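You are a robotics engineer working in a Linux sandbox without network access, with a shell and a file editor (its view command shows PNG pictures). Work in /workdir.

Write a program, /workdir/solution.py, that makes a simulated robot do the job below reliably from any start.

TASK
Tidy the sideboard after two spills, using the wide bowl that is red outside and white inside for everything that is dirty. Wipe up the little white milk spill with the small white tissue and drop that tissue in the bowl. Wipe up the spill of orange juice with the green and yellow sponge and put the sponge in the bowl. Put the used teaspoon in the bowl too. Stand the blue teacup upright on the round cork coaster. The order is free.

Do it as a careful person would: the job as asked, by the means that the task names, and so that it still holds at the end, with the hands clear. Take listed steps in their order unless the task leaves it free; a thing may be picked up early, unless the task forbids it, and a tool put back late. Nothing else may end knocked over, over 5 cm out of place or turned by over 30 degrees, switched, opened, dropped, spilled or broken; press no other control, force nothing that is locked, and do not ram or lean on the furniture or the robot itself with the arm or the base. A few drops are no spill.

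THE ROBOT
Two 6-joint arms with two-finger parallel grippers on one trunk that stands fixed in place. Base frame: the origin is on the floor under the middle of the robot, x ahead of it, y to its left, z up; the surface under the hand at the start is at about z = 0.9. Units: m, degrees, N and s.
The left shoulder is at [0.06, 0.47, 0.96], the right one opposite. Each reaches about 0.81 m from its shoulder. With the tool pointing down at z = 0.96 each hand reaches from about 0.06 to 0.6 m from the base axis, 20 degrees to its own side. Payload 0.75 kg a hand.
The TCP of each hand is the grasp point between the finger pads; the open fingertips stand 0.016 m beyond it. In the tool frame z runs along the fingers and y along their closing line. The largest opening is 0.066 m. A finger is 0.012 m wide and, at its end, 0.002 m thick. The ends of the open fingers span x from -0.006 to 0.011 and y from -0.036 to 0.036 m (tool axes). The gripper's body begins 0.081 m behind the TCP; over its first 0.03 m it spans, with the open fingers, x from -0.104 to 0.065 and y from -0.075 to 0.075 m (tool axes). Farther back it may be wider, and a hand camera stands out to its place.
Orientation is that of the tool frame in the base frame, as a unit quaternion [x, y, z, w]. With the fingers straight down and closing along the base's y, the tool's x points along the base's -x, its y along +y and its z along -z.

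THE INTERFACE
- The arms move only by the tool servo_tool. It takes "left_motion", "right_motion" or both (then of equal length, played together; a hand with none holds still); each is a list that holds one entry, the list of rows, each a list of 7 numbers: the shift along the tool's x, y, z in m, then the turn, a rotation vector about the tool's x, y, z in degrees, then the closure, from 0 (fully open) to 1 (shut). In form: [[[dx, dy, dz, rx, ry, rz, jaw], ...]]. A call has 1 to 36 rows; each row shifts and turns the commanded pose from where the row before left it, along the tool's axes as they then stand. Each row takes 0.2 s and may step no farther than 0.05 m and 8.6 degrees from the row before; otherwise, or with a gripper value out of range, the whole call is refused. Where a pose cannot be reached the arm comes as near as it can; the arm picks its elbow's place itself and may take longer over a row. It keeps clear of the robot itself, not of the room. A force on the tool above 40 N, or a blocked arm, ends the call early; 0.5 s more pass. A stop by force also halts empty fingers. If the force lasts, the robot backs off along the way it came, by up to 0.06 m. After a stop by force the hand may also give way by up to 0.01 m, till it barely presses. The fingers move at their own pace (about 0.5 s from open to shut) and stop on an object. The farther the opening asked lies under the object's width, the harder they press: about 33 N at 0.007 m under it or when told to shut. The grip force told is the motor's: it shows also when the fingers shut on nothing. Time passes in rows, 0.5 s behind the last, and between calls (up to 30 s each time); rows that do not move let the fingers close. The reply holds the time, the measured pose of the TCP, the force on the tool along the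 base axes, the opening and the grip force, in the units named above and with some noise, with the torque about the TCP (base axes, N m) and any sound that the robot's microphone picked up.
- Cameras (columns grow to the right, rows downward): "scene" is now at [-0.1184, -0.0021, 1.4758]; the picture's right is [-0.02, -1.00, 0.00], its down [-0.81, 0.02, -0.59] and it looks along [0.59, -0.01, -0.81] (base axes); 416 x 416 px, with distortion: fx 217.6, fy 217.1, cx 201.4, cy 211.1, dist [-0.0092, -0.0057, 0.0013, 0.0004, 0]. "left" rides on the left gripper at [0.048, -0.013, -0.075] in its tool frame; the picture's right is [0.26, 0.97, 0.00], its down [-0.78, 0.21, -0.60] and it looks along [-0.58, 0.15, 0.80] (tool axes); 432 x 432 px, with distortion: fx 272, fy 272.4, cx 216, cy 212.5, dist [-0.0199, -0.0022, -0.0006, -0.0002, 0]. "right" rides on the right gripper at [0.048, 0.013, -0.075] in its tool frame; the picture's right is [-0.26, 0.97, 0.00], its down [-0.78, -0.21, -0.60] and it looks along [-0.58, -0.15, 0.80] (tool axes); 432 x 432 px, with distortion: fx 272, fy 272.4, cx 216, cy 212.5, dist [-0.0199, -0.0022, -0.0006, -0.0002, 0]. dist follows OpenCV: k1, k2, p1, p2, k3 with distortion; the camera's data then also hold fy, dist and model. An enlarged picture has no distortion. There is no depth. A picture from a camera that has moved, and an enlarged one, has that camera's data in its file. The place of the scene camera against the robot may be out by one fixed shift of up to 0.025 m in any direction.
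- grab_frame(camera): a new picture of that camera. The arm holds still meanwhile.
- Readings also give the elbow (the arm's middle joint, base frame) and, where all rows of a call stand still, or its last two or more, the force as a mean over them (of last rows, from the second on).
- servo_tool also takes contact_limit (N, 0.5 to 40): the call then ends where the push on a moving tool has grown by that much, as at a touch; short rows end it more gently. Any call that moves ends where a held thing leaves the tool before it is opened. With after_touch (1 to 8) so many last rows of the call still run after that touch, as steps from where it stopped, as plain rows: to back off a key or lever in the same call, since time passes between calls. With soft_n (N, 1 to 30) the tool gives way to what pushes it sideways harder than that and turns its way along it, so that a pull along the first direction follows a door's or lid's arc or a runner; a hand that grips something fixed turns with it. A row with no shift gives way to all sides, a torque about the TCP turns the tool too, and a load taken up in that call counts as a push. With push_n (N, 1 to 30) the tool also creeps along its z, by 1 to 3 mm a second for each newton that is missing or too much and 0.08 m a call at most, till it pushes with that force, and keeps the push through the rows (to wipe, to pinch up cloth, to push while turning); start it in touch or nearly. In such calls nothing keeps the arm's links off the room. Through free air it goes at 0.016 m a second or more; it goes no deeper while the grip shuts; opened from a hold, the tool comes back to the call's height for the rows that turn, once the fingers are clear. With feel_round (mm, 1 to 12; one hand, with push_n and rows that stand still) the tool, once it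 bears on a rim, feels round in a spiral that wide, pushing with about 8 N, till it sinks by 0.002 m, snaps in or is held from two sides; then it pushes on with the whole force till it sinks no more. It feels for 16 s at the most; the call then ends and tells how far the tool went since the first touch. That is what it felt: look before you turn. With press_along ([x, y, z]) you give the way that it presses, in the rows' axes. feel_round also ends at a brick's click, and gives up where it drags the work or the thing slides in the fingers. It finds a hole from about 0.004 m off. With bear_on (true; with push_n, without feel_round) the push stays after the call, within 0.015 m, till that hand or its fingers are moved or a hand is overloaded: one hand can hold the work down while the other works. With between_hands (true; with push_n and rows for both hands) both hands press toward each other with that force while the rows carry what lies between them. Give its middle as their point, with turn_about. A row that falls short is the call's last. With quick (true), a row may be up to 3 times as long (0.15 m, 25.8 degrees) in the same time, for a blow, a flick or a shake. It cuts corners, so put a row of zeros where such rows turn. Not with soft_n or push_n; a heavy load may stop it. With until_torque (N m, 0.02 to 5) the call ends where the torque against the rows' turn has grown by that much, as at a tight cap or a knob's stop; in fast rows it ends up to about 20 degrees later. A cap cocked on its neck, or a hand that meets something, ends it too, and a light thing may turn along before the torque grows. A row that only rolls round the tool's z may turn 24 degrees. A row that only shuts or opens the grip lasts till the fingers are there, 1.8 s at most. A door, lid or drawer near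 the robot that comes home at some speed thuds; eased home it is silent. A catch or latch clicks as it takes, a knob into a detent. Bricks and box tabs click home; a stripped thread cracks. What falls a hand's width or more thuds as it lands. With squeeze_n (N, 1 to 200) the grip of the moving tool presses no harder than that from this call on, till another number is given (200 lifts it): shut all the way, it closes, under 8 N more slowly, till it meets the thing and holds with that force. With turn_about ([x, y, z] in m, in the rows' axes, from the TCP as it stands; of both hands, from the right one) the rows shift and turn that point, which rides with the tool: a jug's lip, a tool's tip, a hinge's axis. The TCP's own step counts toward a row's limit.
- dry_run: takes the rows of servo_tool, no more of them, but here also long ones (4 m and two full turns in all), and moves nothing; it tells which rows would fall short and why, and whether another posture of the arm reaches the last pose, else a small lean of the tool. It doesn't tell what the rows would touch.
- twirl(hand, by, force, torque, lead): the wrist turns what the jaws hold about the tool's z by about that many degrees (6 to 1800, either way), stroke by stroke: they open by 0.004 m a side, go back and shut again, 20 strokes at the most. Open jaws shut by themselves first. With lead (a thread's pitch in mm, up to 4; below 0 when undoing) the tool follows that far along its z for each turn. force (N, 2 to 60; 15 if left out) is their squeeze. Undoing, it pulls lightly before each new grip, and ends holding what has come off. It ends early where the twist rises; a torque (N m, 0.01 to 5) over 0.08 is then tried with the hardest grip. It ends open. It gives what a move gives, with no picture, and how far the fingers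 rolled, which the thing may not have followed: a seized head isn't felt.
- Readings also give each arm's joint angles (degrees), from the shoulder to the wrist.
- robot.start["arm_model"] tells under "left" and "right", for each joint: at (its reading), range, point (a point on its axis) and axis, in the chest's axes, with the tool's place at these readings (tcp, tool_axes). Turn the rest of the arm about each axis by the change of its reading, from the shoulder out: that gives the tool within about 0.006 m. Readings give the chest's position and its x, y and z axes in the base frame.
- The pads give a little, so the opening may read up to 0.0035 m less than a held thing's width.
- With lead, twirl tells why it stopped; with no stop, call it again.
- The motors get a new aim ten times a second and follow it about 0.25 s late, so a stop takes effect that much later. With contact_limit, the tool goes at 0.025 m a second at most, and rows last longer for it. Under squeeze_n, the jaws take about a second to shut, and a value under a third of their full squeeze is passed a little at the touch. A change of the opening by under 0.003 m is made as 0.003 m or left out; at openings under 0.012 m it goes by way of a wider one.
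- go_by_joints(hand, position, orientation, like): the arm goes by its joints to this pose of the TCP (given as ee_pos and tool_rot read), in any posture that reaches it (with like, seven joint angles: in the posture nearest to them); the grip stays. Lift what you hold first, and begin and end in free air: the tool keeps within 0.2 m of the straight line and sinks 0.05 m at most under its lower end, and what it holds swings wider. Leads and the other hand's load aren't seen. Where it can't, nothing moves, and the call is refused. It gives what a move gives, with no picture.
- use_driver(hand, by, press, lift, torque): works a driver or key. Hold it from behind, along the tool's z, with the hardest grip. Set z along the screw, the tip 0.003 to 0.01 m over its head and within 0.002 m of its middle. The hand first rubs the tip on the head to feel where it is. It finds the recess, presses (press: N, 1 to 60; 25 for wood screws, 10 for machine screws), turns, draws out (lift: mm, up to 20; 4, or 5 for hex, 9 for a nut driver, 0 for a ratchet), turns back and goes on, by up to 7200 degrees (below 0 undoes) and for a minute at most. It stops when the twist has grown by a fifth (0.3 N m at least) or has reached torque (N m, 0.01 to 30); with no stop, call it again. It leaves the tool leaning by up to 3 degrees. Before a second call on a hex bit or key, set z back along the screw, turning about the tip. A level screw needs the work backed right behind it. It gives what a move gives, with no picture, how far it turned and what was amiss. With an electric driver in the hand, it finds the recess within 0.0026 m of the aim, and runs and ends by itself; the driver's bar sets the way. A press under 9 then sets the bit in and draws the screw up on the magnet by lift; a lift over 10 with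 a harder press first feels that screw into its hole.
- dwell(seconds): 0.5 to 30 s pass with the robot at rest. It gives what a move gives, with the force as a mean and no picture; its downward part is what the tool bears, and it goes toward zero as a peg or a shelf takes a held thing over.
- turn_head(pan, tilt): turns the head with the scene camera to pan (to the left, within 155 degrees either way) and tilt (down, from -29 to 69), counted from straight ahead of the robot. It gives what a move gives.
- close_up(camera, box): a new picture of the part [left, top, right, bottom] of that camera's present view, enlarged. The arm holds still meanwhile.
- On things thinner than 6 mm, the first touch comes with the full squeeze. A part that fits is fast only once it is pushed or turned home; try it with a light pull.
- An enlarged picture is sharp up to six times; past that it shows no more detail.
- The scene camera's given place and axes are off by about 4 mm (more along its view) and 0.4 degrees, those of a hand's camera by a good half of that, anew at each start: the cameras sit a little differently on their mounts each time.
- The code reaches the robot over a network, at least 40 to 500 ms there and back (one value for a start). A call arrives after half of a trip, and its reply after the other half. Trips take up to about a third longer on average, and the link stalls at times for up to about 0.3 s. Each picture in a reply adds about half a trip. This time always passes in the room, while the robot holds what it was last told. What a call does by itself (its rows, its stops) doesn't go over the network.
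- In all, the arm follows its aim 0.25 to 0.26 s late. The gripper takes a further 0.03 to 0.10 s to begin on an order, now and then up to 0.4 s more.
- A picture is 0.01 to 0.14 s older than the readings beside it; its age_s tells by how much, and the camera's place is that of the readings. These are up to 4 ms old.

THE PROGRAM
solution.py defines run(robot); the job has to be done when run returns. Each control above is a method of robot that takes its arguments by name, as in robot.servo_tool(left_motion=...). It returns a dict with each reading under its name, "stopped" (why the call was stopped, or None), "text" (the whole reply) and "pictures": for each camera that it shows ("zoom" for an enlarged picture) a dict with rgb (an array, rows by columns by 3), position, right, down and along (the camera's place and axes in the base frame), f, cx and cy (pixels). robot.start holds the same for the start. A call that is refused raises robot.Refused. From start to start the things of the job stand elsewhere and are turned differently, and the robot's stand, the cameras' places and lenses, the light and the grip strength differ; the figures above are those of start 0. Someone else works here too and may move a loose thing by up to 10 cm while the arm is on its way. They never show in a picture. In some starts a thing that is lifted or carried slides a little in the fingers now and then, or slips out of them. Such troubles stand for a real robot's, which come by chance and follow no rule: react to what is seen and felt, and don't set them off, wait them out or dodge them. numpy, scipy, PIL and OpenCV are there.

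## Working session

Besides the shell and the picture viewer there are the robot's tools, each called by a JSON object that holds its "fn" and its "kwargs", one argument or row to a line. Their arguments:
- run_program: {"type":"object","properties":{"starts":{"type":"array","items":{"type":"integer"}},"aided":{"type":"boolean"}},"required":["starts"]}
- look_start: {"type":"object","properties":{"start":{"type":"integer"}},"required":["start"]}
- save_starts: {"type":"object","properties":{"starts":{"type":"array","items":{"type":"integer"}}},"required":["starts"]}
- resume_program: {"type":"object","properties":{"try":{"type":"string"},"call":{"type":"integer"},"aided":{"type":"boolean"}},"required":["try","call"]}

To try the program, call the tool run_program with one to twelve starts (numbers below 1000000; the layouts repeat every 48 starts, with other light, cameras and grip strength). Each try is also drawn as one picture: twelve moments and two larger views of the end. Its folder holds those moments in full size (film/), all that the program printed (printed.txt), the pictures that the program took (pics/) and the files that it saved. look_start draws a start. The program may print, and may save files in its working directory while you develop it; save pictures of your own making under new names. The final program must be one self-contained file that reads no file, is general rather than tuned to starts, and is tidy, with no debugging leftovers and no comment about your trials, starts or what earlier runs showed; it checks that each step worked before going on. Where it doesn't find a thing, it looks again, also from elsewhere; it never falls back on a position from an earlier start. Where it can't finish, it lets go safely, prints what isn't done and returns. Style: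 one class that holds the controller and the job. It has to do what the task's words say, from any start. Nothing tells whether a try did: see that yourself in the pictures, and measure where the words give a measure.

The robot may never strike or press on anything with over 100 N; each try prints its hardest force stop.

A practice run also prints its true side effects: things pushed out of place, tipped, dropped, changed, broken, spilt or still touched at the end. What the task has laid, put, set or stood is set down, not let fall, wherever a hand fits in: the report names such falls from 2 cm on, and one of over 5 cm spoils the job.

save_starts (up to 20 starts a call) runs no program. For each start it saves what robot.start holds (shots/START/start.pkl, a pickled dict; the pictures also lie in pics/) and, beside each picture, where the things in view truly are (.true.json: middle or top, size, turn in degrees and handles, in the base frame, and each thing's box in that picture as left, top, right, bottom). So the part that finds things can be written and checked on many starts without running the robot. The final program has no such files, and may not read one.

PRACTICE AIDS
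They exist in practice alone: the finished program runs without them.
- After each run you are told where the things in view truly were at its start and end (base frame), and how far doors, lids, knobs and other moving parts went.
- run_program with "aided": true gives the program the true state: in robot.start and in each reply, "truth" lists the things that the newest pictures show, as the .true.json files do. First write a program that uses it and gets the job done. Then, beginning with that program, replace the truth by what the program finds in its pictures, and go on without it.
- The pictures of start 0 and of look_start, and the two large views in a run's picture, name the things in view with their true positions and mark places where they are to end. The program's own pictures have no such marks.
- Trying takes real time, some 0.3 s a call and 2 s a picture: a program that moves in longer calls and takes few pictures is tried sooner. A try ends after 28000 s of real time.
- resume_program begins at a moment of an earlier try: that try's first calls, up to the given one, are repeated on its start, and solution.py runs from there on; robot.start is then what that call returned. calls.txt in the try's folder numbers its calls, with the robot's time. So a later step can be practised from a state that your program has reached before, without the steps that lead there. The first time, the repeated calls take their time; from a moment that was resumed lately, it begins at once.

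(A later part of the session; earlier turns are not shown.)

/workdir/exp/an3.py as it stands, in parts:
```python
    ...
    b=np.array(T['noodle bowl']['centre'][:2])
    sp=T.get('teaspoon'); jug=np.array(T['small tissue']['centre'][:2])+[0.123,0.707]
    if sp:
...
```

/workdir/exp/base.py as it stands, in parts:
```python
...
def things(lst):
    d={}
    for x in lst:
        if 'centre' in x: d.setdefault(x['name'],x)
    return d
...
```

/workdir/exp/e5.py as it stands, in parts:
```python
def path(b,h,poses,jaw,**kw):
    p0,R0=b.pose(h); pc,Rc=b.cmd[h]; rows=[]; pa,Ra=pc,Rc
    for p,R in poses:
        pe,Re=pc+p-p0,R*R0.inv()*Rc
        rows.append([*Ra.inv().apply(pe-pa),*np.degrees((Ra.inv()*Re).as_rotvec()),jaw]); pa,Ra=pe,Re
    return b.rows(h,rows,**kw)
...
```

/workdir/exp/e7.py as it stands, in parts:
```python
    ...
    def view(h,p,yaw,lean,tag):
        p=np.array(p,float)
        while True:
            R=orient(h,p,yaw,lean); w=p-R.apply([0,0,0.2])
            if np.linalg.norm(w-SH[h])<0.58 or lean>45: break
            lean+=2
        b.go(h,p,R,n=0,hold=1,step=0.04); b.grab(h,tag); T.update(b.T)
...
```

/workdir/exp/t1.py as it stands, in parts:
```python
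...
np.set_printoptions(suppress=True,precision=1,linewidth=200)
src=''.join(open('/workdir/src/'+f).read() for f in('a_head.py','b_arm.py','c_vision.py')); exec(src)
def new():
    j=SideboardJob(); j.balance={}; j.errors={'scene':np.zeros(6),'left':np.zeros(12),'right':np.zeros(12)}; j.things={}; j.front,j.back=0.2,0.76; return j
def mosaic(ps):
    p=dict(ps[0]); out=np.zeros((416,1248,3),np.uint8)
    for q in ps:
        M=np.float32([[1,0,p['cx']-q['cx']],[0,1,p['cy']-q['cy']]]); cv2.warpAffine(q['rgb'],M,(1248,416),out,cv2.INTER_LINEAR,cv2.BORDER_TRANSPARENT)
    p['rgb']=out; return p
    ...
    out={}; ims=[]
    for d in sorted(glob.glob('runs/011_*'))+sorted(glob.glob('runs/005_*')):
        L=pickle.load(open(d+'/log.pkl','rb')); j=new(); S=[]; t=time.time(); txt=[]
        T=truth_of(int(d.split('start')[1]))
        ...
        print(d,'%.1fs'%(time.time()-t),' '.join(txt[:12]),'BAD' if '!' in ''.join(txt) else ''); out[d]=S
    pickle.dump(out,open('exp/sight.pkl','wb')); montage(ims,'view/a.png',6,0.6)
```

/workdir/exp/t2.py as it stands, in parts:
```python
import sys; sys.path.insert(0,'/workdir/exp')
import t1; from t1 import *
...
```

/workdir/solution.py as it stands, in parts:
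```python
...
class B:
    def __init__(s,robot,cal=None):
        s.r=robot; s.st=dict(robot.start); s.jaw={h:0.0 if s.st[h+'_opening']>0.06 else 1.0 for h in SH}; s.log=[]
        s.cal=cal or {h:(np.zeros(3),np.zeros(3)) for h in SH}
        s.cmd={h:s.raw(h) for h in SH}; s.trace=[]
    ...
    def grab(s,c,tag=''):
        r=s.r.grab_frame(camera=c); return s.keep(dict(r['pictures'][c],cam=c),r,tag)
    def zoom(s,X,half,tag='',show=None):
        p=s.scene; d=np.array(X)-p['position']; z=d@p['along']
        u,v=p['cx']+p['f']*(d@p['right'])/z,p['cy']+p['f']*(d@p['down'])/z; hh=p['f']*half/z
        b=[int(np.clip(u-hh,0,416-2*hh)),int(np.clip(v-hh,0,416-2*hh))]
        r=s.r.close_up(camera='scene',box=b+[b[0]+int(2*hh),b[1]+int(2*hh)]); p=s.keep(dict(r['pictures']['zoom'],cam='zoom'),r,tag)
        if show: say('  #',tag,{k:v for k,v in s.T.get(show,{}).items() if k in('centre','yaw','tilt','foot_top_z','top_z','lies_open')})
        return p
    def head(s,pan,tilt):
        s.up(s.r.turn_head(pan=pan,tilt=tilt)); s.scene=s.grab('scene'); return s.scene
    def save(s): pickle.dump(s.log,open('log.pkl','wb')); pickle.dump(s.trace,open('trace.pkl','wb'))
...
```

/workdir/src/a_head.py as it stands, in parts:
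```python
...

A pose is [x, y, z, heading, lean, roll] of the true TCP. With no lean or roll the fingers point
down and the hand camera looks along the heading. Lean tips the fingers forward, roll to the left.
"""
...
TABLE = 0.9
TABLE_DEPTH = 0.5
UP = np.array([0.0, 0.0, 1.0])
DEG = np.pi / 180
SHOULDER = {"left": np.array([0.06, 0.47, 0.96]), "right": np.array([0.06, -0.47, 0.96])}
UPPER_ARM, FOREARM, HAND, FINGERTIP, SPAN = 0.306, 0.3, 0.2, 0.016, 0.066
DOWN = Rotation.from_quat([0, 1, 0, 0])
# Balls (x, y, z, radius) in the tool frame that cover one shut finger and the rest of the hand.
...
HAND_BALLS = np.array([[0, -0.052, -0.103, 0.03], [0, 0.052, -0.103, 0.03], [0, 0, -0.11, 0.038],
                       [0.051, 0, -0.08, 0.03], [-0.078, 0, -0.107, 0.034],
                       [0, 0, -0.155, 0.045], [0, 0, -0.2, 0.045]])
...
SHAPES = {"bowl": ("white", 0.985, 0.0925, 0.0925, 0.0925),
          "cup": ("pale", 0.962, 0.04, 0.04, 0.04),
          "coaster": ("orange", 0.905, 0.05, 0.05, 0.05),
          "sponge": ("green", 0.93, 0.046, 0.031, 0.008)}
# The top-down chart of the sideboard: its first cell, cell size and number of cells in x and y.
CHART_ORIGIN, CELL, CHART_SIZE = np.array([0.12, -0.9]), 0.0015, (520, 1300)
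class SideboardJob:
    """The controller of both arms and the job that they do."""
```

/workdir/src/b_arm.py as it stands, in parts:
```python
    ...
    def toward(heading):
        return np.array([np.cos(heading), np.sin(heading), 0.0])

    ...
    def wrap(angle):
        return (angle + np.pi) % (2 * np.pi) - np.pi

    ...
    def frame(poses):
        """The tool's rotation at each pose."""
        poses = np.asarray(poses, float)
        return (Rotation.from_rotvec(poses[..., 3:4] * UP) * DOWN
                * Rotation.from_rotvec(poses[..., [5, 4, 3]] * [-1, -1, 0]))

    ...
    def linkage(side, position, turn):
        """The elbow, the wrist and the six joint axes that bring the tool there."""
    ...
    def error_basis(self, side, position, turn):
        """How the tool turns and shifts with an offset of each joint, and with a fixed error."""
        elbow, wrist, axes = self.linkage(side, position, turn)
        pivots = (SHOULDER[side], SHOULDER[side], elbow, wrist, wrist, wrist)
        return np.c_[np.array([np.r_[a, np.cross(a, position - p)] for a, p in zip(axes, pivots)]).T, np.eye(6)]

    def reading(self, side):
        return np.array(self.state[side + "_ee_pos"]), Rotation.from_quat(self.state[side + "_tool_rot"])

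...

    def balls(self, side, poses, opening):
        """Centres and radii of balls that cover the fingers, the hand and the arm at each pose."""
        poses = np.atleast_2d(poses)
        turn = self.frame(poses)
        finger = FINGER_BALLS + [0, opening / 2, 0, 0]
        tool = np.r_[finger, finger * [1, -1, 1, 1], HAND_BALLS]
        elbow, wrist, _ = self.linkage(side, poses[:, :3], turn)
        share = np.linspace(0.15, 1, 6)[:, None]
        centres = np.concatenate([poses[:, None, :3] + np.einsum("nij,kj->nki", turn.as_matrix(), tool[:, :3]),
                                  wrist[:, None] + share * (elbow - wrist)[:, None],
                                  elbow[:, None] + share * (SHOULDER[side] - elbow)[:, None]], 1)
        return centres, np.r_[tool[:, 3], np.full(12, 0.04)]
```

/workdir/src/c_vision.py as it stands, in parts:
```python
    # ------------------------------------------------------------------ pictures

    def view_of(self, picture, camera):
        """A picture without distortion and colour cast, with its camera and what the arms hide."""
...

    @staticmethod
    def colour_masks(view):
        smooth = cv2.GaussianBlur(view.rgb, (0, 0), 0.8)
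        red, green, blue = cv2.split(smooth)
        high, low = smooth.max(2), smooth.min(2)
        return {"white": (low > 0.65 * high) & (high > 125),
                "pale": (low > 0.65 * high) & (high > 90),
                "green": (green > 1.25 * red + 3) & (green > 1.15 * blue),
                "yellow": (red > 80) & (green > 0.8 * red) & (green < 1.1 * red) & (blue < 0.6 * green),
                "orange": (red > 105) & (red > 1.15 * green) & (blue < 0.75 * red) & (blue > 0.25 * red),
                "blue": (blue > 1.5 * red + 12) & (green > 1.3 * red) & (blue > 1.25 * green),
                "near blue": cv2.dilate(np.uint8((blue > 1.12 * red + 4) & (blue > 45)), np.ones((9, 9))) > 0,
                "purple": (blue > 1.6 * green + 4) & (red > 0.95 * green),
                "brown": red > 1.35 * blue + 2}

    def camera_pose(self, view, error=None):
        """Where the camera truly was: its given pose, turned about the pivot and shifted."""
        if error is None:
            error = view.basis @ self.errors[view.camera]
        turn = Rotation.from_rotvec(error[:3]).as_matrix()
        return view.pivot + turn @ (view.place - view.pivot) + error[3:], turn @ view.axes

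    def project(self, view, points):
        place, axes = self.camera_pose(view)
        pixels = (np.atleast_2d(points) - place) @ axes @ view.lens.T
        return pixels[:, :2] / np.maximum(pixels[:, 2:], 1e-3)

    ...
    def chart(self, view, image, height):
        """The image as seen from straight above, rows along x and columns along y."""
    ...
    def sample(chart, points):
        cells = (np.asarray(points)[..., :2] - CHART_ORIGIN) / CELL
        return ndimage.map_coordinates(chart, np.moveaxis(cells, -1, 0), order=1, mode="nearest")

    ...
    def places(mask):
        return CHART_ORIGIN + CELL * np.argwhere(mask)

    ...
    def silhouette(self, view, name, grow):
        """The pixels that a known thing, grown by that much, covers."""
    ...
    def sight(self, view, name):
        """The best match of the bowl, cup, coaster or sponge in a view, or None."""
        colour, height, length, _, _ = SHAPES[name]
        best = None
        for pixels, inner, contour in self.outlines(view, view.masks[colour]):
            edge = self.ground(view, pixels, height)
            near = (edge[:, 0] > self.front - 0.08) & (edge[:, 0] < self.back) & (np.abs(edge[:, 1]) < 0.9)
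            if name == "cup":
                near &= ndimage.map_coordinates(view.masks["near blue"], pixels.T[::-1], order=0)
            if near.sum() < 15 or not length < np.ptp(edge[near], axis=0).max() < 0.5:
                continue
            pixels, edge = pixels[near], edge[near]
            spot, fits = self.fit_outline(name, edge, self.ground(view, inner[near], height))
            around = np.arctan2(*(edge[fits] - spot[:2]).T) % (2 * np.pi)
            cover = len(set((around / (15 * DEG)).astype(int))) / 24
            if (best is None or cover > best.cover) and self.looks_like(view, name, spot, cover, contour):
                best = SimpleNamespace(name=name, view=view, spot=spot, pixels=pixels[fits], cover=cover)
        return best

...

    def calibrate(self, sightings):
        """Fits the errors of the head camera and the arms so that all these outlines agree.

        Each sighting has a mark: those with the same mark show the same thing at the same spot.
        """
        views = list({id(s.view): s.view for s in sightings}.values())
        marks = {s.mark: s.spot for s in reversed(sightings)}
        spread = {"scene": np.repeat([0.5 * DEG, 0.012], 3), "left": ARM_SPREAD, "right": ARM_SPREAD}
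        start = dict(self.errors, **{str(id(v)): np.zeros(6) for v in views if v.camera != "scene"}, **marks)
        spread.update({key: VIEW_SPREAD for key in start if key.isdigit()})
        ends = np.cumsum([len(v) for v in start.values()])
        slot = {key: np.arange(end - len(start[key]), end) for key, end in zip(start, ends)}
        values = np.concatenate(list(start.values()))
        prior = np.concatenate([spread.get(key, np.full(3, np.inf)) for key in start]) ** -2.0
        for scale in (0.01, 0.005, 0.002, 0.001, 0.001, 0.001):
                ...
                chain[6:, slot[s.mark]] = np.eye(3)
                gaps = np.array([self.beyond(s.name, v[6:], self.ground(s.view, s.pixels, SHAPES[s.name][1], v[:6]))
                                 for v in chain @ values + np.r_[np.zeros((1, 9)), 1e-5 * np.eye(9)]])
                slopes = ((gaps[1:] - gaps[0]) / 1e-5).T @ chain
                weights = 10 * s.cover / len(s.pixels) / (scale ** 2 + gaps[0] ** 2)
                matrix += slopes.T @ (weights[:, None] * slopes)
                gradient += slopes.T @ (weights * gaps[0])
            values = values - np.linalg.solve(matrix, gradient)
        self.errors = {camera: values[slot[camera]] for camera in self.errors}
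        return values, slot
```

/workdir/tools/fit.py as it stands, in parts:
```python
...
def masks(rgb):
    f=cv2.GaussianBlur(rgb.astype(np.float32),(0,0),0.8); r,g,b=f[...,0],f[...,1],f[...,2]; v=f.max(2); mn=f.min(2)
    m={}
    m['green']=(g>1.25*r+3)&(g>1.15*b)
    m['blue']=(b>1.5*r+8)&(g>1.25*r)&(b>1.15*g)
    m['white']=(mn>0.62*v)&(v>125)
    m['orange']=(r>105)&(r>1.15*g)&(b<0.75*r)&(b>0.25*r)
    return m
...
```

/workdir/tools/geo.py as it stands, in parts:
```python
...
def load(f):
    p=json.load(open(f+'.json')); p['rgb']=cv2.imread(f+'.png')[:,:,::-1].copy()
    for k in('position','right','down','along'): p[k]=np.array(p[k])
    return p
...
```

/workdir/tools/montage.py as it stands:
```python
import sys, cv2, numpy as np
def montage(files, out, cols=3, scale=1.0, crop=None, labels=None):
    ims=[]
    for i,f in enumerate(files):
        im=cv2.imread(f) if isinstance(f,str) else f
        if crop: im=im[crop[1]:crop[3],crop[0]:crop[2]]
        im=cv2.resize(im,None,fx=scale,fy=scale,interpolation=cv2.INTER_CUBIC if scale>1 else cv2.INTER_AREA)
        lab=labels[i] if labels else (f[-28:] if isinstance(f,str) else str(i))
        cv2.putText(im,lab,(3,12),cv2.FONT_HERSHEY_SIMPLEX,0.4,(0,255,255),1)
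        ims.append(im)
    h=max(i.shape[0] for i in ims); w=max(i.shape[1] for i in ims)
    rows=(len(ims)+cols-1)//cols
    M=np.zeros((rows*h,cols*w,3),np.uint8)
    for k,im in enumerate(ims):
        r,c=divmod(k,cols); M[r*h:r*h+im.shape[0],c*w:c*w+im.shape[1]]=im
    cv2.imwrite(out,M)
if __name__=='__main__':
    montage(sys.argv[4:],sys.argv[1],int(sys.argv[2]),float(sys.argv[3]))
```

```bash
cd /workdir; cat > src/d_things.py <<'EOF'

    # ------------------------------------------------------------------ the sideboard and the other things

    def map_room(self, view):
        """Finds the sideboard's edges and charts the distance to all that stands tall on it."""
        xs, ys = (CHART_ORIGIN[k] + CELL * np.arange(CHART_SIZE[k]) for k in (0, 1))
        middle = np.abs(ys) < 0.35
        seen = self.chart(view, ~view.hidden, TABLE)[:, middle].sum(1)
        brown = self.chart(view, view.masks["brown"] & ~view.hidden, TABLE)[:, middle].sum(1)
        self.front = xs[np.argmin(np.cumsum(brown - 0.5 * seen))]
        self.back = self.front + TABLE_DEPTH
        cloth = ndimage.binary_opening(self.chart(view, view.masks["purple"], TABLE + 0.03) > 0.5, iterations=4)
        tall = cloth & (xs > self.front + 0.1)[:, None] | (xs > self.back)[:, None]
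        self.tall = CELL * (ndimage.distance_transform_edt(~tall) - ndimage.distance_transform_edt(tall))
        self.jugs = self.find_jugs(view)

    def find_jugs(self, view):
        """Steel jugs show as grey bands before the brown backboard, and end where they stand."""
        eye = self.camera_pose(view)[0][:2]
        angles = np.arange(-60, 60, 0.25) * DEG
        rays = np.c_[np.cos(angles), np.sin(angles)]
        board = eye + ((self.back - eye[0]) / rays[:, 0] * np.linspace(1.03, 1.15, 9)[:, None])[..., None] * rays
        steel = ~(view.masks["brown"] | view.masks["purple"] | view.hidden) & (view.rgb.max(2) > 8)
        columns, rows = self.project(view, np.c_[board.reshape(-1, 2), np.full(board.size // 2, TABLE)]).T
        band = ndimage.map_coordinates(steel, [rows, columns], order=0).reshape(9, -1).mean(0) > 0.5
        shine = self.chart(view, view.rgb[..., 2], TABLE)
        jugs = []
        for (run,) in ndimage.find_objects(ndimage.label(ndimage.binary_closing(band, iterations=4))[0]):
            bearing = angles[run].mean()
            if np.ptp(angles[run]) > 3.5 * DEG:
                ranges = np.arange(self.front + 0.1 - eye[0], self.back - eye[0], 0.003) / np.cos(bearing)
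                fan = rays[np.abs(angles - bearing) < 2 * DEG]
                profile = np.log(self.sample(shine, eye + ranges[:, None, None] * fan).mean(1) + 8)
                foot = ranges[ndimage.gaussian_filter1d(profile, 3, order=1).argmax()]
                jugs.append(eye + (foot + JUG_RADIUS) * self.toward(bearing)[:2])
        return jugs

    def open_table(self, view):
        """The chart of where the view shows the sideboard's top, or something flat on it."""
        covered = view.hidden | view.masks["blue"] | view.masks["purple"]
        for name in SHAPES:
            covered = covered | self.silhouette(view, name, 0.008 if name in ("bowl", "cup") else 0.005)
        shown = self.chart(view, ~covered & (view.rgb.max(2) > 3), TABLE) > 0.99
        shown[:int((self.front + 0.03 - CHART_ORIGIN[0]) / CELL)] = False
        shown &= self.tall > 0.01
        eye = self.camera_pose(view)[0][:2]
        for jug in self.jugs:
            ends = (np.array([jug, jug + 2 * (jug - eye)]) - CHART_ORIGIN)[:, ::-1] / CELL
            shown &= cv2.line(np.ones(CHART_SIZE, np.uint8), *ends.astype(int), 0, int(0.19 / CELL)) > 0
        return shown

    def patches(self, view, colour, shown):
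        """Flat patches of a colour, the largest first, with how crisp their edges are."""
        mask = ndimage.binary_opening((self.chart(view, view.masks[colour], TABLE) > 0.5) & shown, iterations=2)
        light = self.chart(view, view.rgb.mean(2), TABLE)
        labels = ndimage.label(mask)[0]
        found = []
        for label in np.flatnonzero(np.bincount(labels.ravel()) * CELL ** 2 > 2e-4)[1:]:
            blob = np.uint8(labels == label)
            depth = cv2.distanceTransform(blob, cv2.DIST_L2, 5) * CELL
            around = cv2.distanceTransform(1 - blob, cv2.DIST_L2, 5) * CELL
            rim = (around > 0.002) & (around < 0.006)
            if (rim & shown).any():
                found.append(SimpleNamespace(
                    points=self.places(blob), area=blob.sum() * CELL ** 2, radius=depth.max(),
                    middle=self.places(depth > 0.7 * depth.max()).mean(0), whole=shown[rim].mean(),
                    crisp=1 - np.median(light[rim & shown]) / np.median(light[blob > 0]),
                    mottle=light[depth > 0.45 * depth.max()].std() / light[blob > 0].mean()))
        return sorted(found, key=lambda patch: -patch.area)

    def find_spoon(self, view, shown):
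        """The spoon is a glinting oval with a thin, long handle: its middle and where it points."""
        shown = ndimage.binary_erosion(shown, iterations=2)
        rgb = cv2.GaussianBlur(self.chart(view, view.rgb, TABLE + 0.008), (0, 0), 0.7)
        ground = cv2.medianBlur(np.uint8(np.clip(rgb, 0, 255)), 31).astype(np.float32)
        glint = np.maximum(rgb - ground, 0)[..., 2] + 0.7 * np.maximum(ground - rgb, 0)[..., 0]
        glint = np.minimum(glint / (0.35 * ground.mean(2) + 12), 1) * shown
        ovals = cv2.GaussianBlur(glint, (0, 0), 5) - cv2.GaussianBlur(glint, (0, 0), 15)
        peaks = (ovals == cv2.dilate(ovals, np.ones((15, 15)))) & (ovals > 0.12)
        heads = self.places(peaks)[np.argsort(-ovals[peaks])[:20]]
        heads = (heads[:, None] + np.array(list(product((-0.005, 0, 0.005), repeat=2)))).reshape(-1, 2)
        if not len(heads):
            return None
        angles = np.arange(0, 2 * np.pi, 2 * DEG)
        along = np.c_[np.cos(angles), np.sin(angles)]
        line = heads[:, None, None] + along[:, None] * np.linspace(0.032, 0.105, 20)[:, None]
        aside = (along[:, ::-1] * [-0.013, 0.013])[:, None]
        glint = cv2.GaussianBlur(glint, (0, 0), 1.3)
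        ridge = self.sample(glint, line) - np.maximum(self.sample(glint, line + aside), self.sample(glint, line - aside))
        scores = np.sqrt(np.maximum(np.minimum(ridge, 0.5).mean(2), 0) * self.sample(ovals, heads)[:, None])
        head, angle = np.unravel_index(scores.argmax(), scores.shape)
        return np.r_[heads[head] + 0.05 * along[angle], self.wrap(angles[angle] + np.pi)], scores.max()

    def find_handle(self, view):
        """The direction of the cup's handle: blue beside its body, or else hidden behind it."""
        centre = self.things["cup"][:2]
        blue = view.masks["blue"] & ~self.silhouette(view, "cup", 0.006)
        offsets = self.places(self.chart(view, blue, TABLE + 0.047) > 0.5) - centre
        offsets = offsets[np.linalg.norm(offsets, axis=1) < 0.085]
        way = offsets.mean(0) if len(offsets) > 5 else centre - self.camera_pose(view)[0][:2]
        return np.arctan2(way[1], way[0])
EOF
python - <<'EOF'
s=open('src/a_head.py').read()
s=s.replace('''# The top-down chart''','''JUG_RADIUS = 0.064
# How large the errors may be: of the six joints, of a whole arm, and of one hand-camera view.
ARM_SPREAD = np.r_[np.array([0.7, 0.9, 1.1, 2.5, 2.5, 2.5, 0.3, 0.3, 0.3]) * DEG, 0.002, 0.002, 0.003]
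VIEW_SPREAD = np.repeat([0.3 * DEG, 0.002], 3)
# The top-down chart''')
open('src/a_head.py','w').write(s)
s=open('exp/t1.py').read().replace("'c_vision.py')","'c_vision.py','d_things.py')"); open('exp/t1.py','w').write(s)
EOF
cat > exp/t3.py <<'EOF'
import sys; sys.path.insert(0,'/workdir/exp')
from t1 import *
np.set_printoptions(precision=3)
D=pickle.load(open('exp/sight.pkl','rb')); ims=[]
for d in sorted(glob.glob('runs/011_*')):
    L=pickle.load(open(d+'/log.pkl','rb')); j=new(); T=pickle.load(open(d+'/truth.pkl','rb')); vals,slot=j.calibrate(D[d]); j.state=L[1]['state']; t=time.time()
    v=j.view_of(mosaic([l['pic'] for l in L[1:4]]),'scene'); j.map_room(v)
    for n in SHAPES: j.things[n]=j.sight(v,n).spot
    sh=j.open_table(v); sp,sc=j.find_spoon(v,sh); ts=T['teaspoon']; tx=np.array(T['small tissue']['centre'][:2])
    print(d[9:],'%.1fs'%(time.time()-t),'front %.3f'%(j.front-tx[0]),'jug',[x-tx for x in j.jugs],'spoon',sp[:2]-ts['centre'][:2],'%.0f %.2f'%(np.degrees(j.wrap(sp[2]-np.radians(ts['yaw']))),sc),'handle %.0f'%np.degrees(j.wrap(j.find_handle(v)-np.radians(T['teacup']['yaw']))))
    for c in('white','orange'):
        print('    ',c,' | '.join('%s A%.0f r%.0f w%.1f c%.2f m%.2f'%((p.middle-tx).round(2),p.area*1e4,p.radius*1e3,p.whole,p.crisp,p.mottle) for p in j.patches(v,c,sh)[:4]))
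    im=np.clip(j.chart(v,v.rgb,0.9),0,255).astype(np.uint8); im[~sh]=im[~sh]//2+np.uint8([0,50,50]); ims.append(im[::-1,::-1,::-1].copy())
montage(ims[:6],'view/a.png',3,0.4)
EOF
python exp/t3.py
```

```text
start0 0.6s front -0.187 jug [array([0.135, 0.716])] spoon [-0.007  0.001] 10 0.39 handle -1
     white [ 0. -0.] A91 r44 w0.9 c0.85 m0.05 | [0.11 0.03] A12 r16 w1.0 c0.74 m0.01
     orange [-0.07  0.45] A20 r22 w1.0 c0.30 m0.03
start21 0.6s front -0.192 jug [array([0.131, 0.716])] spoon [-0.011  0.002] -7 0.41 handle -1
     white [0. 0.] A94 r43 w1.0 c0.83 m0.05 | [0.1  0.04] A14 r18 w1.0 c0.80 m0.00 | [-0.06  0.93] A12 r10 w1.0 c0.18 m0.06 | [0.13 1.13] A9 r8 w0.8 c0.07 m0.02
     orange [-0.07  0.45] A25 r24 w1.0 c0.50 m0.02
start22 0.6s front -0.190 jug [array([0.136, 0.712])] spoon [-0.006  0.007] -6 0.49 handle -158
     white [ 0. -0.] A85 r43 w0.8 c0.82 m0.04 | [0.1  0.04] A14 r18 w0.8 c0.77 m0.00 | [0.19 0.4 ] A3 r6 w1.0 c0.45 m0.12 | [0.15 0.32] A3 r5 w1.0 c0.62 m0.17
     orange [-0.07  0.45] A25 r25 w1.0 c0.50 m0.01
start25 0.5s front -0.187 jug [] spoon [0.118 0.373] 93 0.43 handle 6
     white [ 0. -0.] A107 r44 w1.0 c0.80 m0.05 | [0.11 0.04] A12 r17 w1.0 c0.74 m0.01 | [-0.08  0.75] A3 r6 w1.0 c0.20 m0.03
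     orange [-0.07  0.45] A25 r23 w1.0 c0.53 m0.01
start29 0.5s front -0.194 jug [array([0.125, 0.699]), array([0.052, 0.898])] spoon [-0.004 -0.01 ] -2 0.50 handle 6
     white [-0.   -0.01] A96 r44 w0.9 c0.83 m0.05 | [0.1  0.02] A14 r18 w1.0 c0.78 m0.00 | [-0.07  0.91] A7 r8 w0.9 c0.16 m0.07 | [-0.    1.02] A4 r7 w1.0 c0.17 m0.06
     orange [-0.07  0.44] A21 r21 w1.0 c0.52 m0.02
start32 0.5s front -0.191 jug [] spoon [-0.005  0.004] 10 0.49 handle -6
     white [ 0. -0.] A94 r44 w1.0 c0.83 m0.04 | [0.1  0.03] A13 r18 w1.0 c0.77 m0.01 | [-0.06  0.93] A11 r10 w0.9 c0.19 m0.05 | [0.11 1.08] A9 r9 w0.8 c0.18 m0.07
     orange [-0.07  0.44] A28 r25 w1.0 c0.55 m0.01
start38 0.5s front -0.191 jug [array([0.135, 0.707])] spoon [-0.008 -0.004] -5 0.50 handle -2
     white [-0. -0.] A92 r44 w0.9 c0.83 m0.05 | [0.1  0.03] A13 r17 w1.0 c0.76 m0.00 | [-0.04  0.91] A3 r5 w1.0 c0.13 m0.04 | [-0.07  0.91] A3 r5 w0.6 c0.16 m0.07
     orange [-0.07  0.44] A23 r24 w1.0 c0.50 m0.02
start4 0.5s front -0.188 jug [array([0.135, 0.705])] spoon [ 0.007 -0.014] -4 0.42 handle 8
     white [ 0.   -0.01] A95 r44 w1.0 c0.83 m0.05 | [0.11 0.02] A12 r16 w1.0 c0.72 m0.01
     orange [-0.07  0.44] A18 r19 w1.0 c0.34 m0.02
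start5 0.5s front -0.191 jug [array([0.135, 0.711])] spoon [-0.008 -0.   ] 5 0.50 handle -1
     white [0. 0.] A82 r40 w0.7 c0.84 m0.06 | [0.1  0.04] A13 r17 w1.0 c0.76 m0.00
     orange [-0.07  0.45] A23 r24 w1.0 c0.51 m0.01
start6 0.5s front -0.179 jug [] spoon [ 0.01  -0.004] 6 0.48 handle -2
     white [ 0.01 -0.  ] A95 r44 w1.0 c0.83 m0.05 | [0.2  0.83] A18 r5 w1.0 c0.64 m0.04 | [0.12 0.03] A14 r18 w1.0 c0.77 m0.01 | [0.25 0.86] A7 r4 w0.9 c0.36 m0.04
     orange [-0.06  0.45] A26 r25 w1.0 c0.53 m0.02
```

View /workdir/view/a.png

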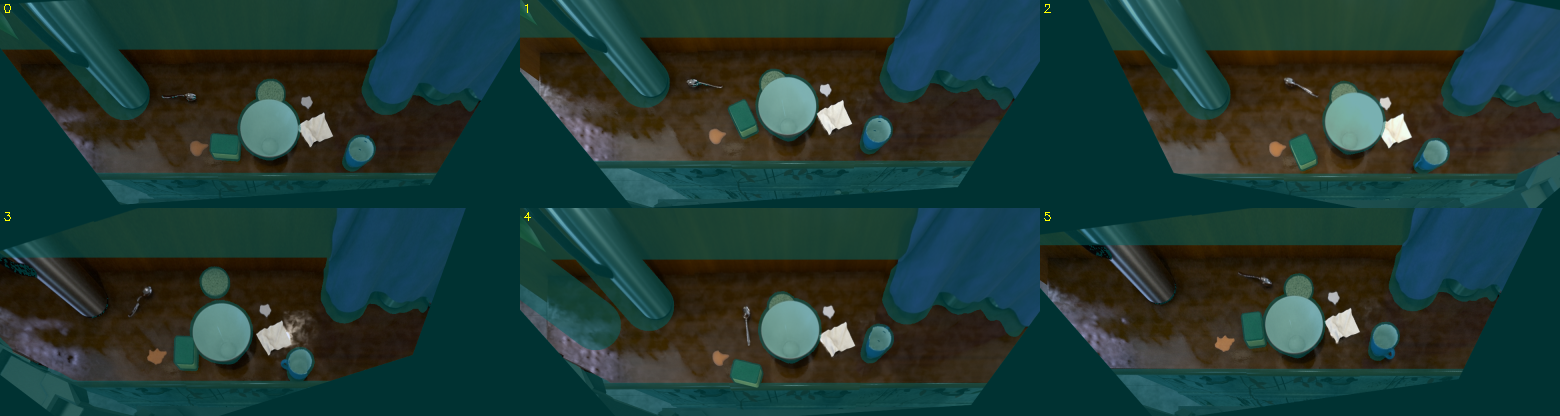

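```bash
cd /workdir; python - <<'EOF'
import sys; sys.path.insert(0,'/workdir/exp')
from t1 import *
np.set_printoptions(precision=3)
D=pickle.load(open('exp/sight.pkl','rb'))
for d in sorted(glob.glob('runs/011_*')):
    L=pickle.load(open(d+'/log.pkl','rb')); j=new(); T=pickle.load(open(d+'/truth.pkl','rb')); j.calibrate(D[d]); j.state=L[1]['state']
    v=j.view_of(mosaic([l['pic'] for l in L[1:4]]),'scene'); j.map_room(v); C=j.chart(v,v.rgb,0.9); y=T['noodle bowl']['centre'][1]
    P=np.median(C[:,int((y-0.15+0.9)/CELL):int((y+0.4+0.9)/CELL)],1); xs=0.12+CELL*np.arange(520); q=P[:,2]/(P[:,0]+1); k=(xs>0.6)&(xs<0.8)
    g=ndimage.gaussian_filter1d(np.log(P[:,0]+1)-np.log(P[:,2]+3),3,order=1); xb=xs[k][g[k].argmax()]
    print(d,'front %.3f back %.3f depth %.3f'%(j.front,xb,xb-j.front),P[int((xb+0.06-0.12)/CELL)].round(),P[int((xb-0.04-0.12)/CELL)].round())
EOF
```

```text
runs/011_start0 front 0.222 back 0.664 depth 0.443 [48. 27.  1.] [40. 27.  8.]
runs/011_start21 front 0.267 back 0.710 depth 0.443 [61. 35.  1.] [50. 35. 13.]
runs/011_start22 front 0.219 back 0.661 depth 0.443 [68. 39.  1.] [57. 39. 14.]
runs/011_start25 front 0.222 back 0.664 depth 0.443 [47. 25.  1.] [39. 26.  8.]
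runs/011_start29 front 0.214 back 0.658 depth 0.444 [56. 31.  0.] [46. 31. 11.]
runs/011_start32 front 0.268 back 0.714 depth 0.446 [54. 32.  1.] [44. 32. 12.]
runs/011_start38 front 0.217 back 0.658 depth 0.441 [57. 32.  0.] [50. 35. 13.]
runs/011_start4 front 0.221 back 0.663 depth 0.443 [49. 27.  1.] [41. 28. 10.]
runs/011_start5 front 0.217 back 0.658 depth 0.441 [53. 30.  1.] [43. 30. 11.]
runs/011_start6 front 0.229 back 0.675 depth 0.446 [59. 34.  1.] [49. 34. 12.]
```

```bash
cd /workdir; python - <<'EOF'
s=open('src/a_head.py').read()
s=s.replace("TABLE_DEPTH = 0.5","TABLE_DEPTH = 0.443")
s=s.replace("""A pose is [x, y, z, heading, lean, roll] of the true TCP. With no lean or roll the fingers point
down and the hand camera looks along the heading. Lean tips the fingers forward, roll to the left.""","""A pose is [x, y, z, heading, roll, lean] of the true TCP. With no roll or lean the fingers point
down and the hand camera looks along the heading. Roll tips the fingers to the left, lean forward.""")
s=s.replace('''DOWN = Rotation''','''REST = {"left": np.array([0.17, 0.66, 1.16, 60 * DEG, 0, 0]),
        "right": np.array([0.17, -0.66, 1.16, -60 * DEG, 0, 0])}
DOWN = Rotation''')
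s=s.replace('''JUG_RADIUS = 0.064''','''JUG_RADIUS, JUG_REACH = 0.064, 0.115
# The jaws hold the thing while they stay open by more than this.
HELD_OPENING = {"spoon": 0.0015, "tissue": 0.0005, "sponge": 0.003, "cup": 0.0015}
# A pose or a path that strains the arm or crowds a thing more than this is not used.
TOO_TIGHT = 60''')
s+='''    def __init__(self, robot):
        self.robot = robot
        self.state = dict(robot.start)
        self.errors = {"scene": np.zeros(6), "left": np.zeros(12), "right": np.zeros(12)}
        self.command = {side: self.reading(side) for side in SHOULDER}
        self.lead = {side: np.zeros(6) for side in SHOULDER}
        self.jaw = {side: 1 - min(self.state[side + "_opening"] / SPAN, 1) for side in SHOULDER}
        self.load = {side: None for side in SHOULDER}
        self.front, self.back, self.tall, self.jugs = 0.2, 0.75, np.ones(CHART_SIZE), []
        self.balance, self.things, self.spills, self.marks = {}, {}, {}, {}
        self.sightings, self.seen, self.handled, self.done = [], set(), set(), set()
        self.handles, self.scene = [], None

    def call(self, control, **arguments):
        reply = getattr(self.robot, control)(**arguments)
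        self.state.update(reply)
        return reply

'''
open('src/a_head.py','w').write(s)
s=open('src/b_arm.py').read()
a=s.index("        poses = np.asarray(poses, float)\n        return (Rot"); b=s.index("    @staticmethod\n    def linkage")
s=s[:a]+'''        return Rotation.from_euler("ZXY", np.asarray(poses, float)[..., 3:] * [1, 1, -1]) * DOWN

    @staticmethod
    def pose_of(position, turn):
        return np.r_[position, (turn * DOWN.inv()).as_euler("ZXY") * [1, 1, -1]]

    @staticmethod
    def shifted(poses, offset):
        poses = np.array(poses, float)
        poses[..., :3] += offset
        return poses

    def placing(self, point, target, angles):
        """The poses with these angles that bring a point of the tool frame to the target."""
        angles = np.atleast_2d(angles)
        return np.c_[target - self.frame(np.c_[0 * angles, angles]).apply(point), angles]

    def leaning_out(self, side, target, headings, tilts):
        """Heading, roll and lean for each heading and each tilt of the fingers away from the shoulder."""
        heading, tilt = np.array(list(product(headings, tilts))).T
        away = self.bearing(side, target) - heading
        return np.c_[heading, np.arctan(np.tan(tilt) * np.sin(away)), np.arcsin(np.sin(tilt) * np.cos(away))]

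'''+s[b:]
s=s.replace('''    def balls(self, side, poses, opening):''','''    def balls(self, side, poses, opening, load=None):''')
s=s.replace('''cover the fingers, the hand and the arm at each pose."""''','''cover the fingers, a load, the hand and the arm."""''')
s=s.replace("finger * [1, -1, 1, 1], HAND_BALLS]","finger * [1, -1, 1, 1], load.balls if load else np.empty((0, 4)), HAND_BALLS]")
s+='''    # ------------------------------------------------------------------ reach and clearance

    def gaps(self, centres, radii, ignore):
        """For each obstacle, how far each ball is from it."""
        flat, z = centres[..., :2], centres[..., 2]

        def column(place, radius, top):
            out, over = np.linalg.norm(flat - place, axis=-1) - radius, z - top
            return np.hypot(np.maximum(out, 0), np.maximum(over, 0)) + np.minimum(np.maximum(out, over), 0) - radii

        yield self.sample(self.tall, flat) - radii
        for jug in self.jugs:
            yield column(jug, np.where(z > TABLE + 0.07, JUG_REACH, JUG_RADIUS), TABLE + 0.34)
        for name, spot in self.things.items():
            if name in ignore:
                continue
            if name == "bowl":
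                wall = np.stack([np.linalg.norm(flat - spot[:2], axis=-1) - 0.03, z - TABLE - 0.008], -1)
                share = np.clip(wall @ BOWL_WALL / (BOWL_WALL @ BOWL_WALL), 0, 1)
                yield np.linalg.norm(wall - share[..., None] * BOWL_WALL, axis=-1) - radii
            else:
                yield column(spot[:2], BULK[name][0], TABLE + BULK[name][1])
        if "cup" in self.things and "handle" not in ignore:
            for handle in self.handles:
                yield column(self.things["cup"][:2] + 0.057 * self.toward(handle)[:2], 0.012, TABLE + 0.058)

    def strain(self, side, poses, opening, load=None, ignore=(), margin=0.02):
        """How awkward each pose is: near the arm's limits, or near something."""
        poses = np.atleast_2d(poses)
        turn = self.frame(poses)
        error = self.error_basis(side, *self.reading(side))[:3] @ self.errors[side]
        read = Rotation.from_rotvec(-error) * turn
        elbow, wrist, (_, hinge, _, forearm, bend, fingers) = self.linkage(side, poses[:, :3], read)

        def angle(a, b):
            return np.arccos(np.clip((a * b).sum(-1), -1, 1)) / DEG

        distance, pitch = np.linalg.norm(wrist - SHOULDER[side], axis=1), angle(forearm, fingers)
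        excess = [(distance - 0.57) / 0.003, (0.2 - distance) / 0.01, (pitch - 114) / 1.2, (28 - pitch) / 2.2,
                  (angle(hinge, bend) - 90) / 6, (angle(bend, read.apply([0, 1, 0])) - 150) / 2.5,
                  (angle(UP, (elbow - SHOULDER[side]) / UPPER_ARM) - 73) / 0.8]
        centres, radii = self.balls(side, poses, opening, load)
        excess += [(margin - gap.min(1)) / margin * 5 for gap in self.gaps(centres, radii, ignore)]
        body = -12 - len(HAND_BALLS)
        excess.append((0.015 - (centres[:, body:, 2] - radii[body:] - TABLE).min(1)) / 0.003)
        return (np.maximum(excess, 0) ** 2).sum(0)

    def path(self, side, stops, count):
        """Poses along the stops, swinging round the shoulder, with that many to each leg."""
        polar = np.array(stops, float)
        bearings = self.bearing(side, polar)
        polar[:, 0] = np.linalg.norm(polar[:, :2] - SHOULDER[side][:2], axis=1)
        polar[:, 1], polar[:, 3] = bearings, self.wrap(polar[:, 3] - bearings)
        steps = np.linspace(0, len(polar) - 1, count * (len(polar) - 1) + 1)
        radius, bearing, z, yaw, roll, lean = (np.interp(steps, np.arange(len(polar)), c) for c in polar.T)
        return np.c_[SHOULDER[side][0] + radius * np.cos(bearing), SHOULDER[side][1] + radius * np.sin(bearing),
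                     z, bearing + yaw, roll, lean]

    def route(self, side, goal, opening, ignore):
        """The stops of a short, low and clear way to the goal."""
        ends = np.array([self.pose(side), goal])
        bearings = self.bearing(side, ends)
        radii = np.linalg.norm(ends[:, :2] - SHOULDER[side][:2], axis=1)
        load, ways = self.load[side], []
        turns = [(0, 1), (0, 0), (1, 1)]
        for radius, rise, turn in product((None, 0.22, 0.3, 0.38, 0.46, 0.54), (0, 0.04, 0.08, 0.13, 0.2), turns):
            vias = ends[list(turn)]
            vias[:, 3] += bearings - bearings[list(turn)]
            reach = radii if radius is None else np.full(2, radius)
            vias[:, :2] = SHOULDER[side][:2] + reach[:, None] * np.c_[np.cos(bearings), np.sin(bearings)]
            vias[:, 2] = np.maximum(ends[:, 2].min() + rise, ends[:, 2] if not load else 0)
            ways.append(np.array([ends[0], *vias, ends[1]]))
            if not (load and load.name == "cup"):
                ways.append(ways[-1] * [[1] * 6, [1] * 4 + [0] * 2, [1] * 4 + [0] * 2, [1] * 6])
        paths = np.array([self.path(side, way, 14) for way in ways])
        strain = self.strain(side, paths.reshape(-1, 6), opening, load, ignore, 0.035).reshape(len(ways), -1)
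        steps = np.linalg.norm(np.diff(paths[..., :3], axis=1), axis=2) + 0.002
        aloft = (paths[:, 1:, 2] - TABLE) * 40 + np.maximum(self.front + 0.07 - paths[:, 1:, 0], 0) * 600
        cost = (steps * (8 + 4 * strain[:, 1:] + (aloft if load else 0))).sum(1) + strain.max(1)
        best = cost.argmin()
        if strain[best].max() > TOO_TIGHT + strain[best, [0, -1]].max():
            raise RuntimeError("there is no clear way for the %s arm" % side)
        return ways[best]

    # ------------------------------------------------------------------ motion

    def follow(self, side, poses, **options):
        """Sends the tool through the poses, led by what makes up for the joints' lag."""
        position, turn = self.command[side]
        rows, reached = [], []
        for pose in poses:
            error = self.error_basis(side, pose[:3], self.frame(pose)) @ self.errors[side]
            shift = pose[:3] - error[3:] + self.lead[side][:3] - position
            twist = (turn.inv() * Rotation.from_rotvec(self.lead[side][3:] - error[:3]) * self.frame(pose)).as_rotvec()
            parts = int(max(np.linalg.norm(shift) / 0.045, np.linalg.norm(twist) / (8 * DEG))) + 1
            for _ in range(parts):
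                rows.append([*turn.inv().apply(shift / parts).tolist(), *(twist / parts / DEG).tolist(), self.jaw[side]])
                position, turn = position + shift / parts, turn * Rotation.from_rotvec(twist / parts)
                reached.append((position, turn))
        for first in range(0, len(rows), 36):
            reply = self.call("servo_tool", **{side + "_motion": [rows[first:first + 36]]}, **options)
            self.command[side] = reached[:first + 36][-1]
            if reply["stopped"]:
                self.command[side], self.lead[side] = self.reading(side), np.zeros(6)
                break
        load = self.load[side]
        if load and not self.holds(side, load.name):
            self.load[side] = None
            raise RuntimeError("the %s slipped out of the hand" % load.name)
        if reply["stopped"] and "held thing" not in reply["stopped"]:
            raise RuntimeError("the %s arm was stopped: %s" % (side, reply["stopped"]))
        return not reply["stopped"]

    def sweep(self, side, poses, pace):
        """Follows a line of poses at that many metres a row, and takes it up again after a false alarm."""
        poses = np.array(poses, float)
        poses[:, 3] = np.unwrap(poses[:, 3])
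        steps = np.diff(poses, axis=0)
        rows = np.maximum(np.linalg.norm(steps[:, :3], axis=1) / pace, np.linalg.norm(steps[:, 3:], axis=1) / (6 * DEG))
        rows = np.r_[0, np.cumsum(rows + 1e-6)]
        marks = np.linspace(0, rows[-1], int(rows[-1]) + 2)[1:]
        poses = np.array([np.interp(marks, rows, column) for column in poses.T]).T
        for _ in range(6):
            if self.follow(side, poses):
                return
            poses = poses[np.linalg.norm(self.miss(side, poses) * [1, 1, 1, 0.1, 0.1, 0.1], axis=1).argmin():]
        raise RuntimeError("the %s arm keeps stopping" % side)

    def miss(self, side, poses):
        """The shift and the turn from the tool to these poses."""
        now = self.pose(side)
        return np.concatenate([poses[..., :3] - now[:3], (self.frame(poses) * self.frame(now).inv()).as_rotvec()], -1)

    def settle(self, side, pose, axes=(1, 1, 1), tries=2):
        """Leads the command on until the tool is at the pose, along the given axes."""
        for _ in range(tries):
            miss = self.miss(side, pose) * [*axes, 1, 1, 1]
            if np.linalg.norm(miss[:3]) < 0.002:
                break
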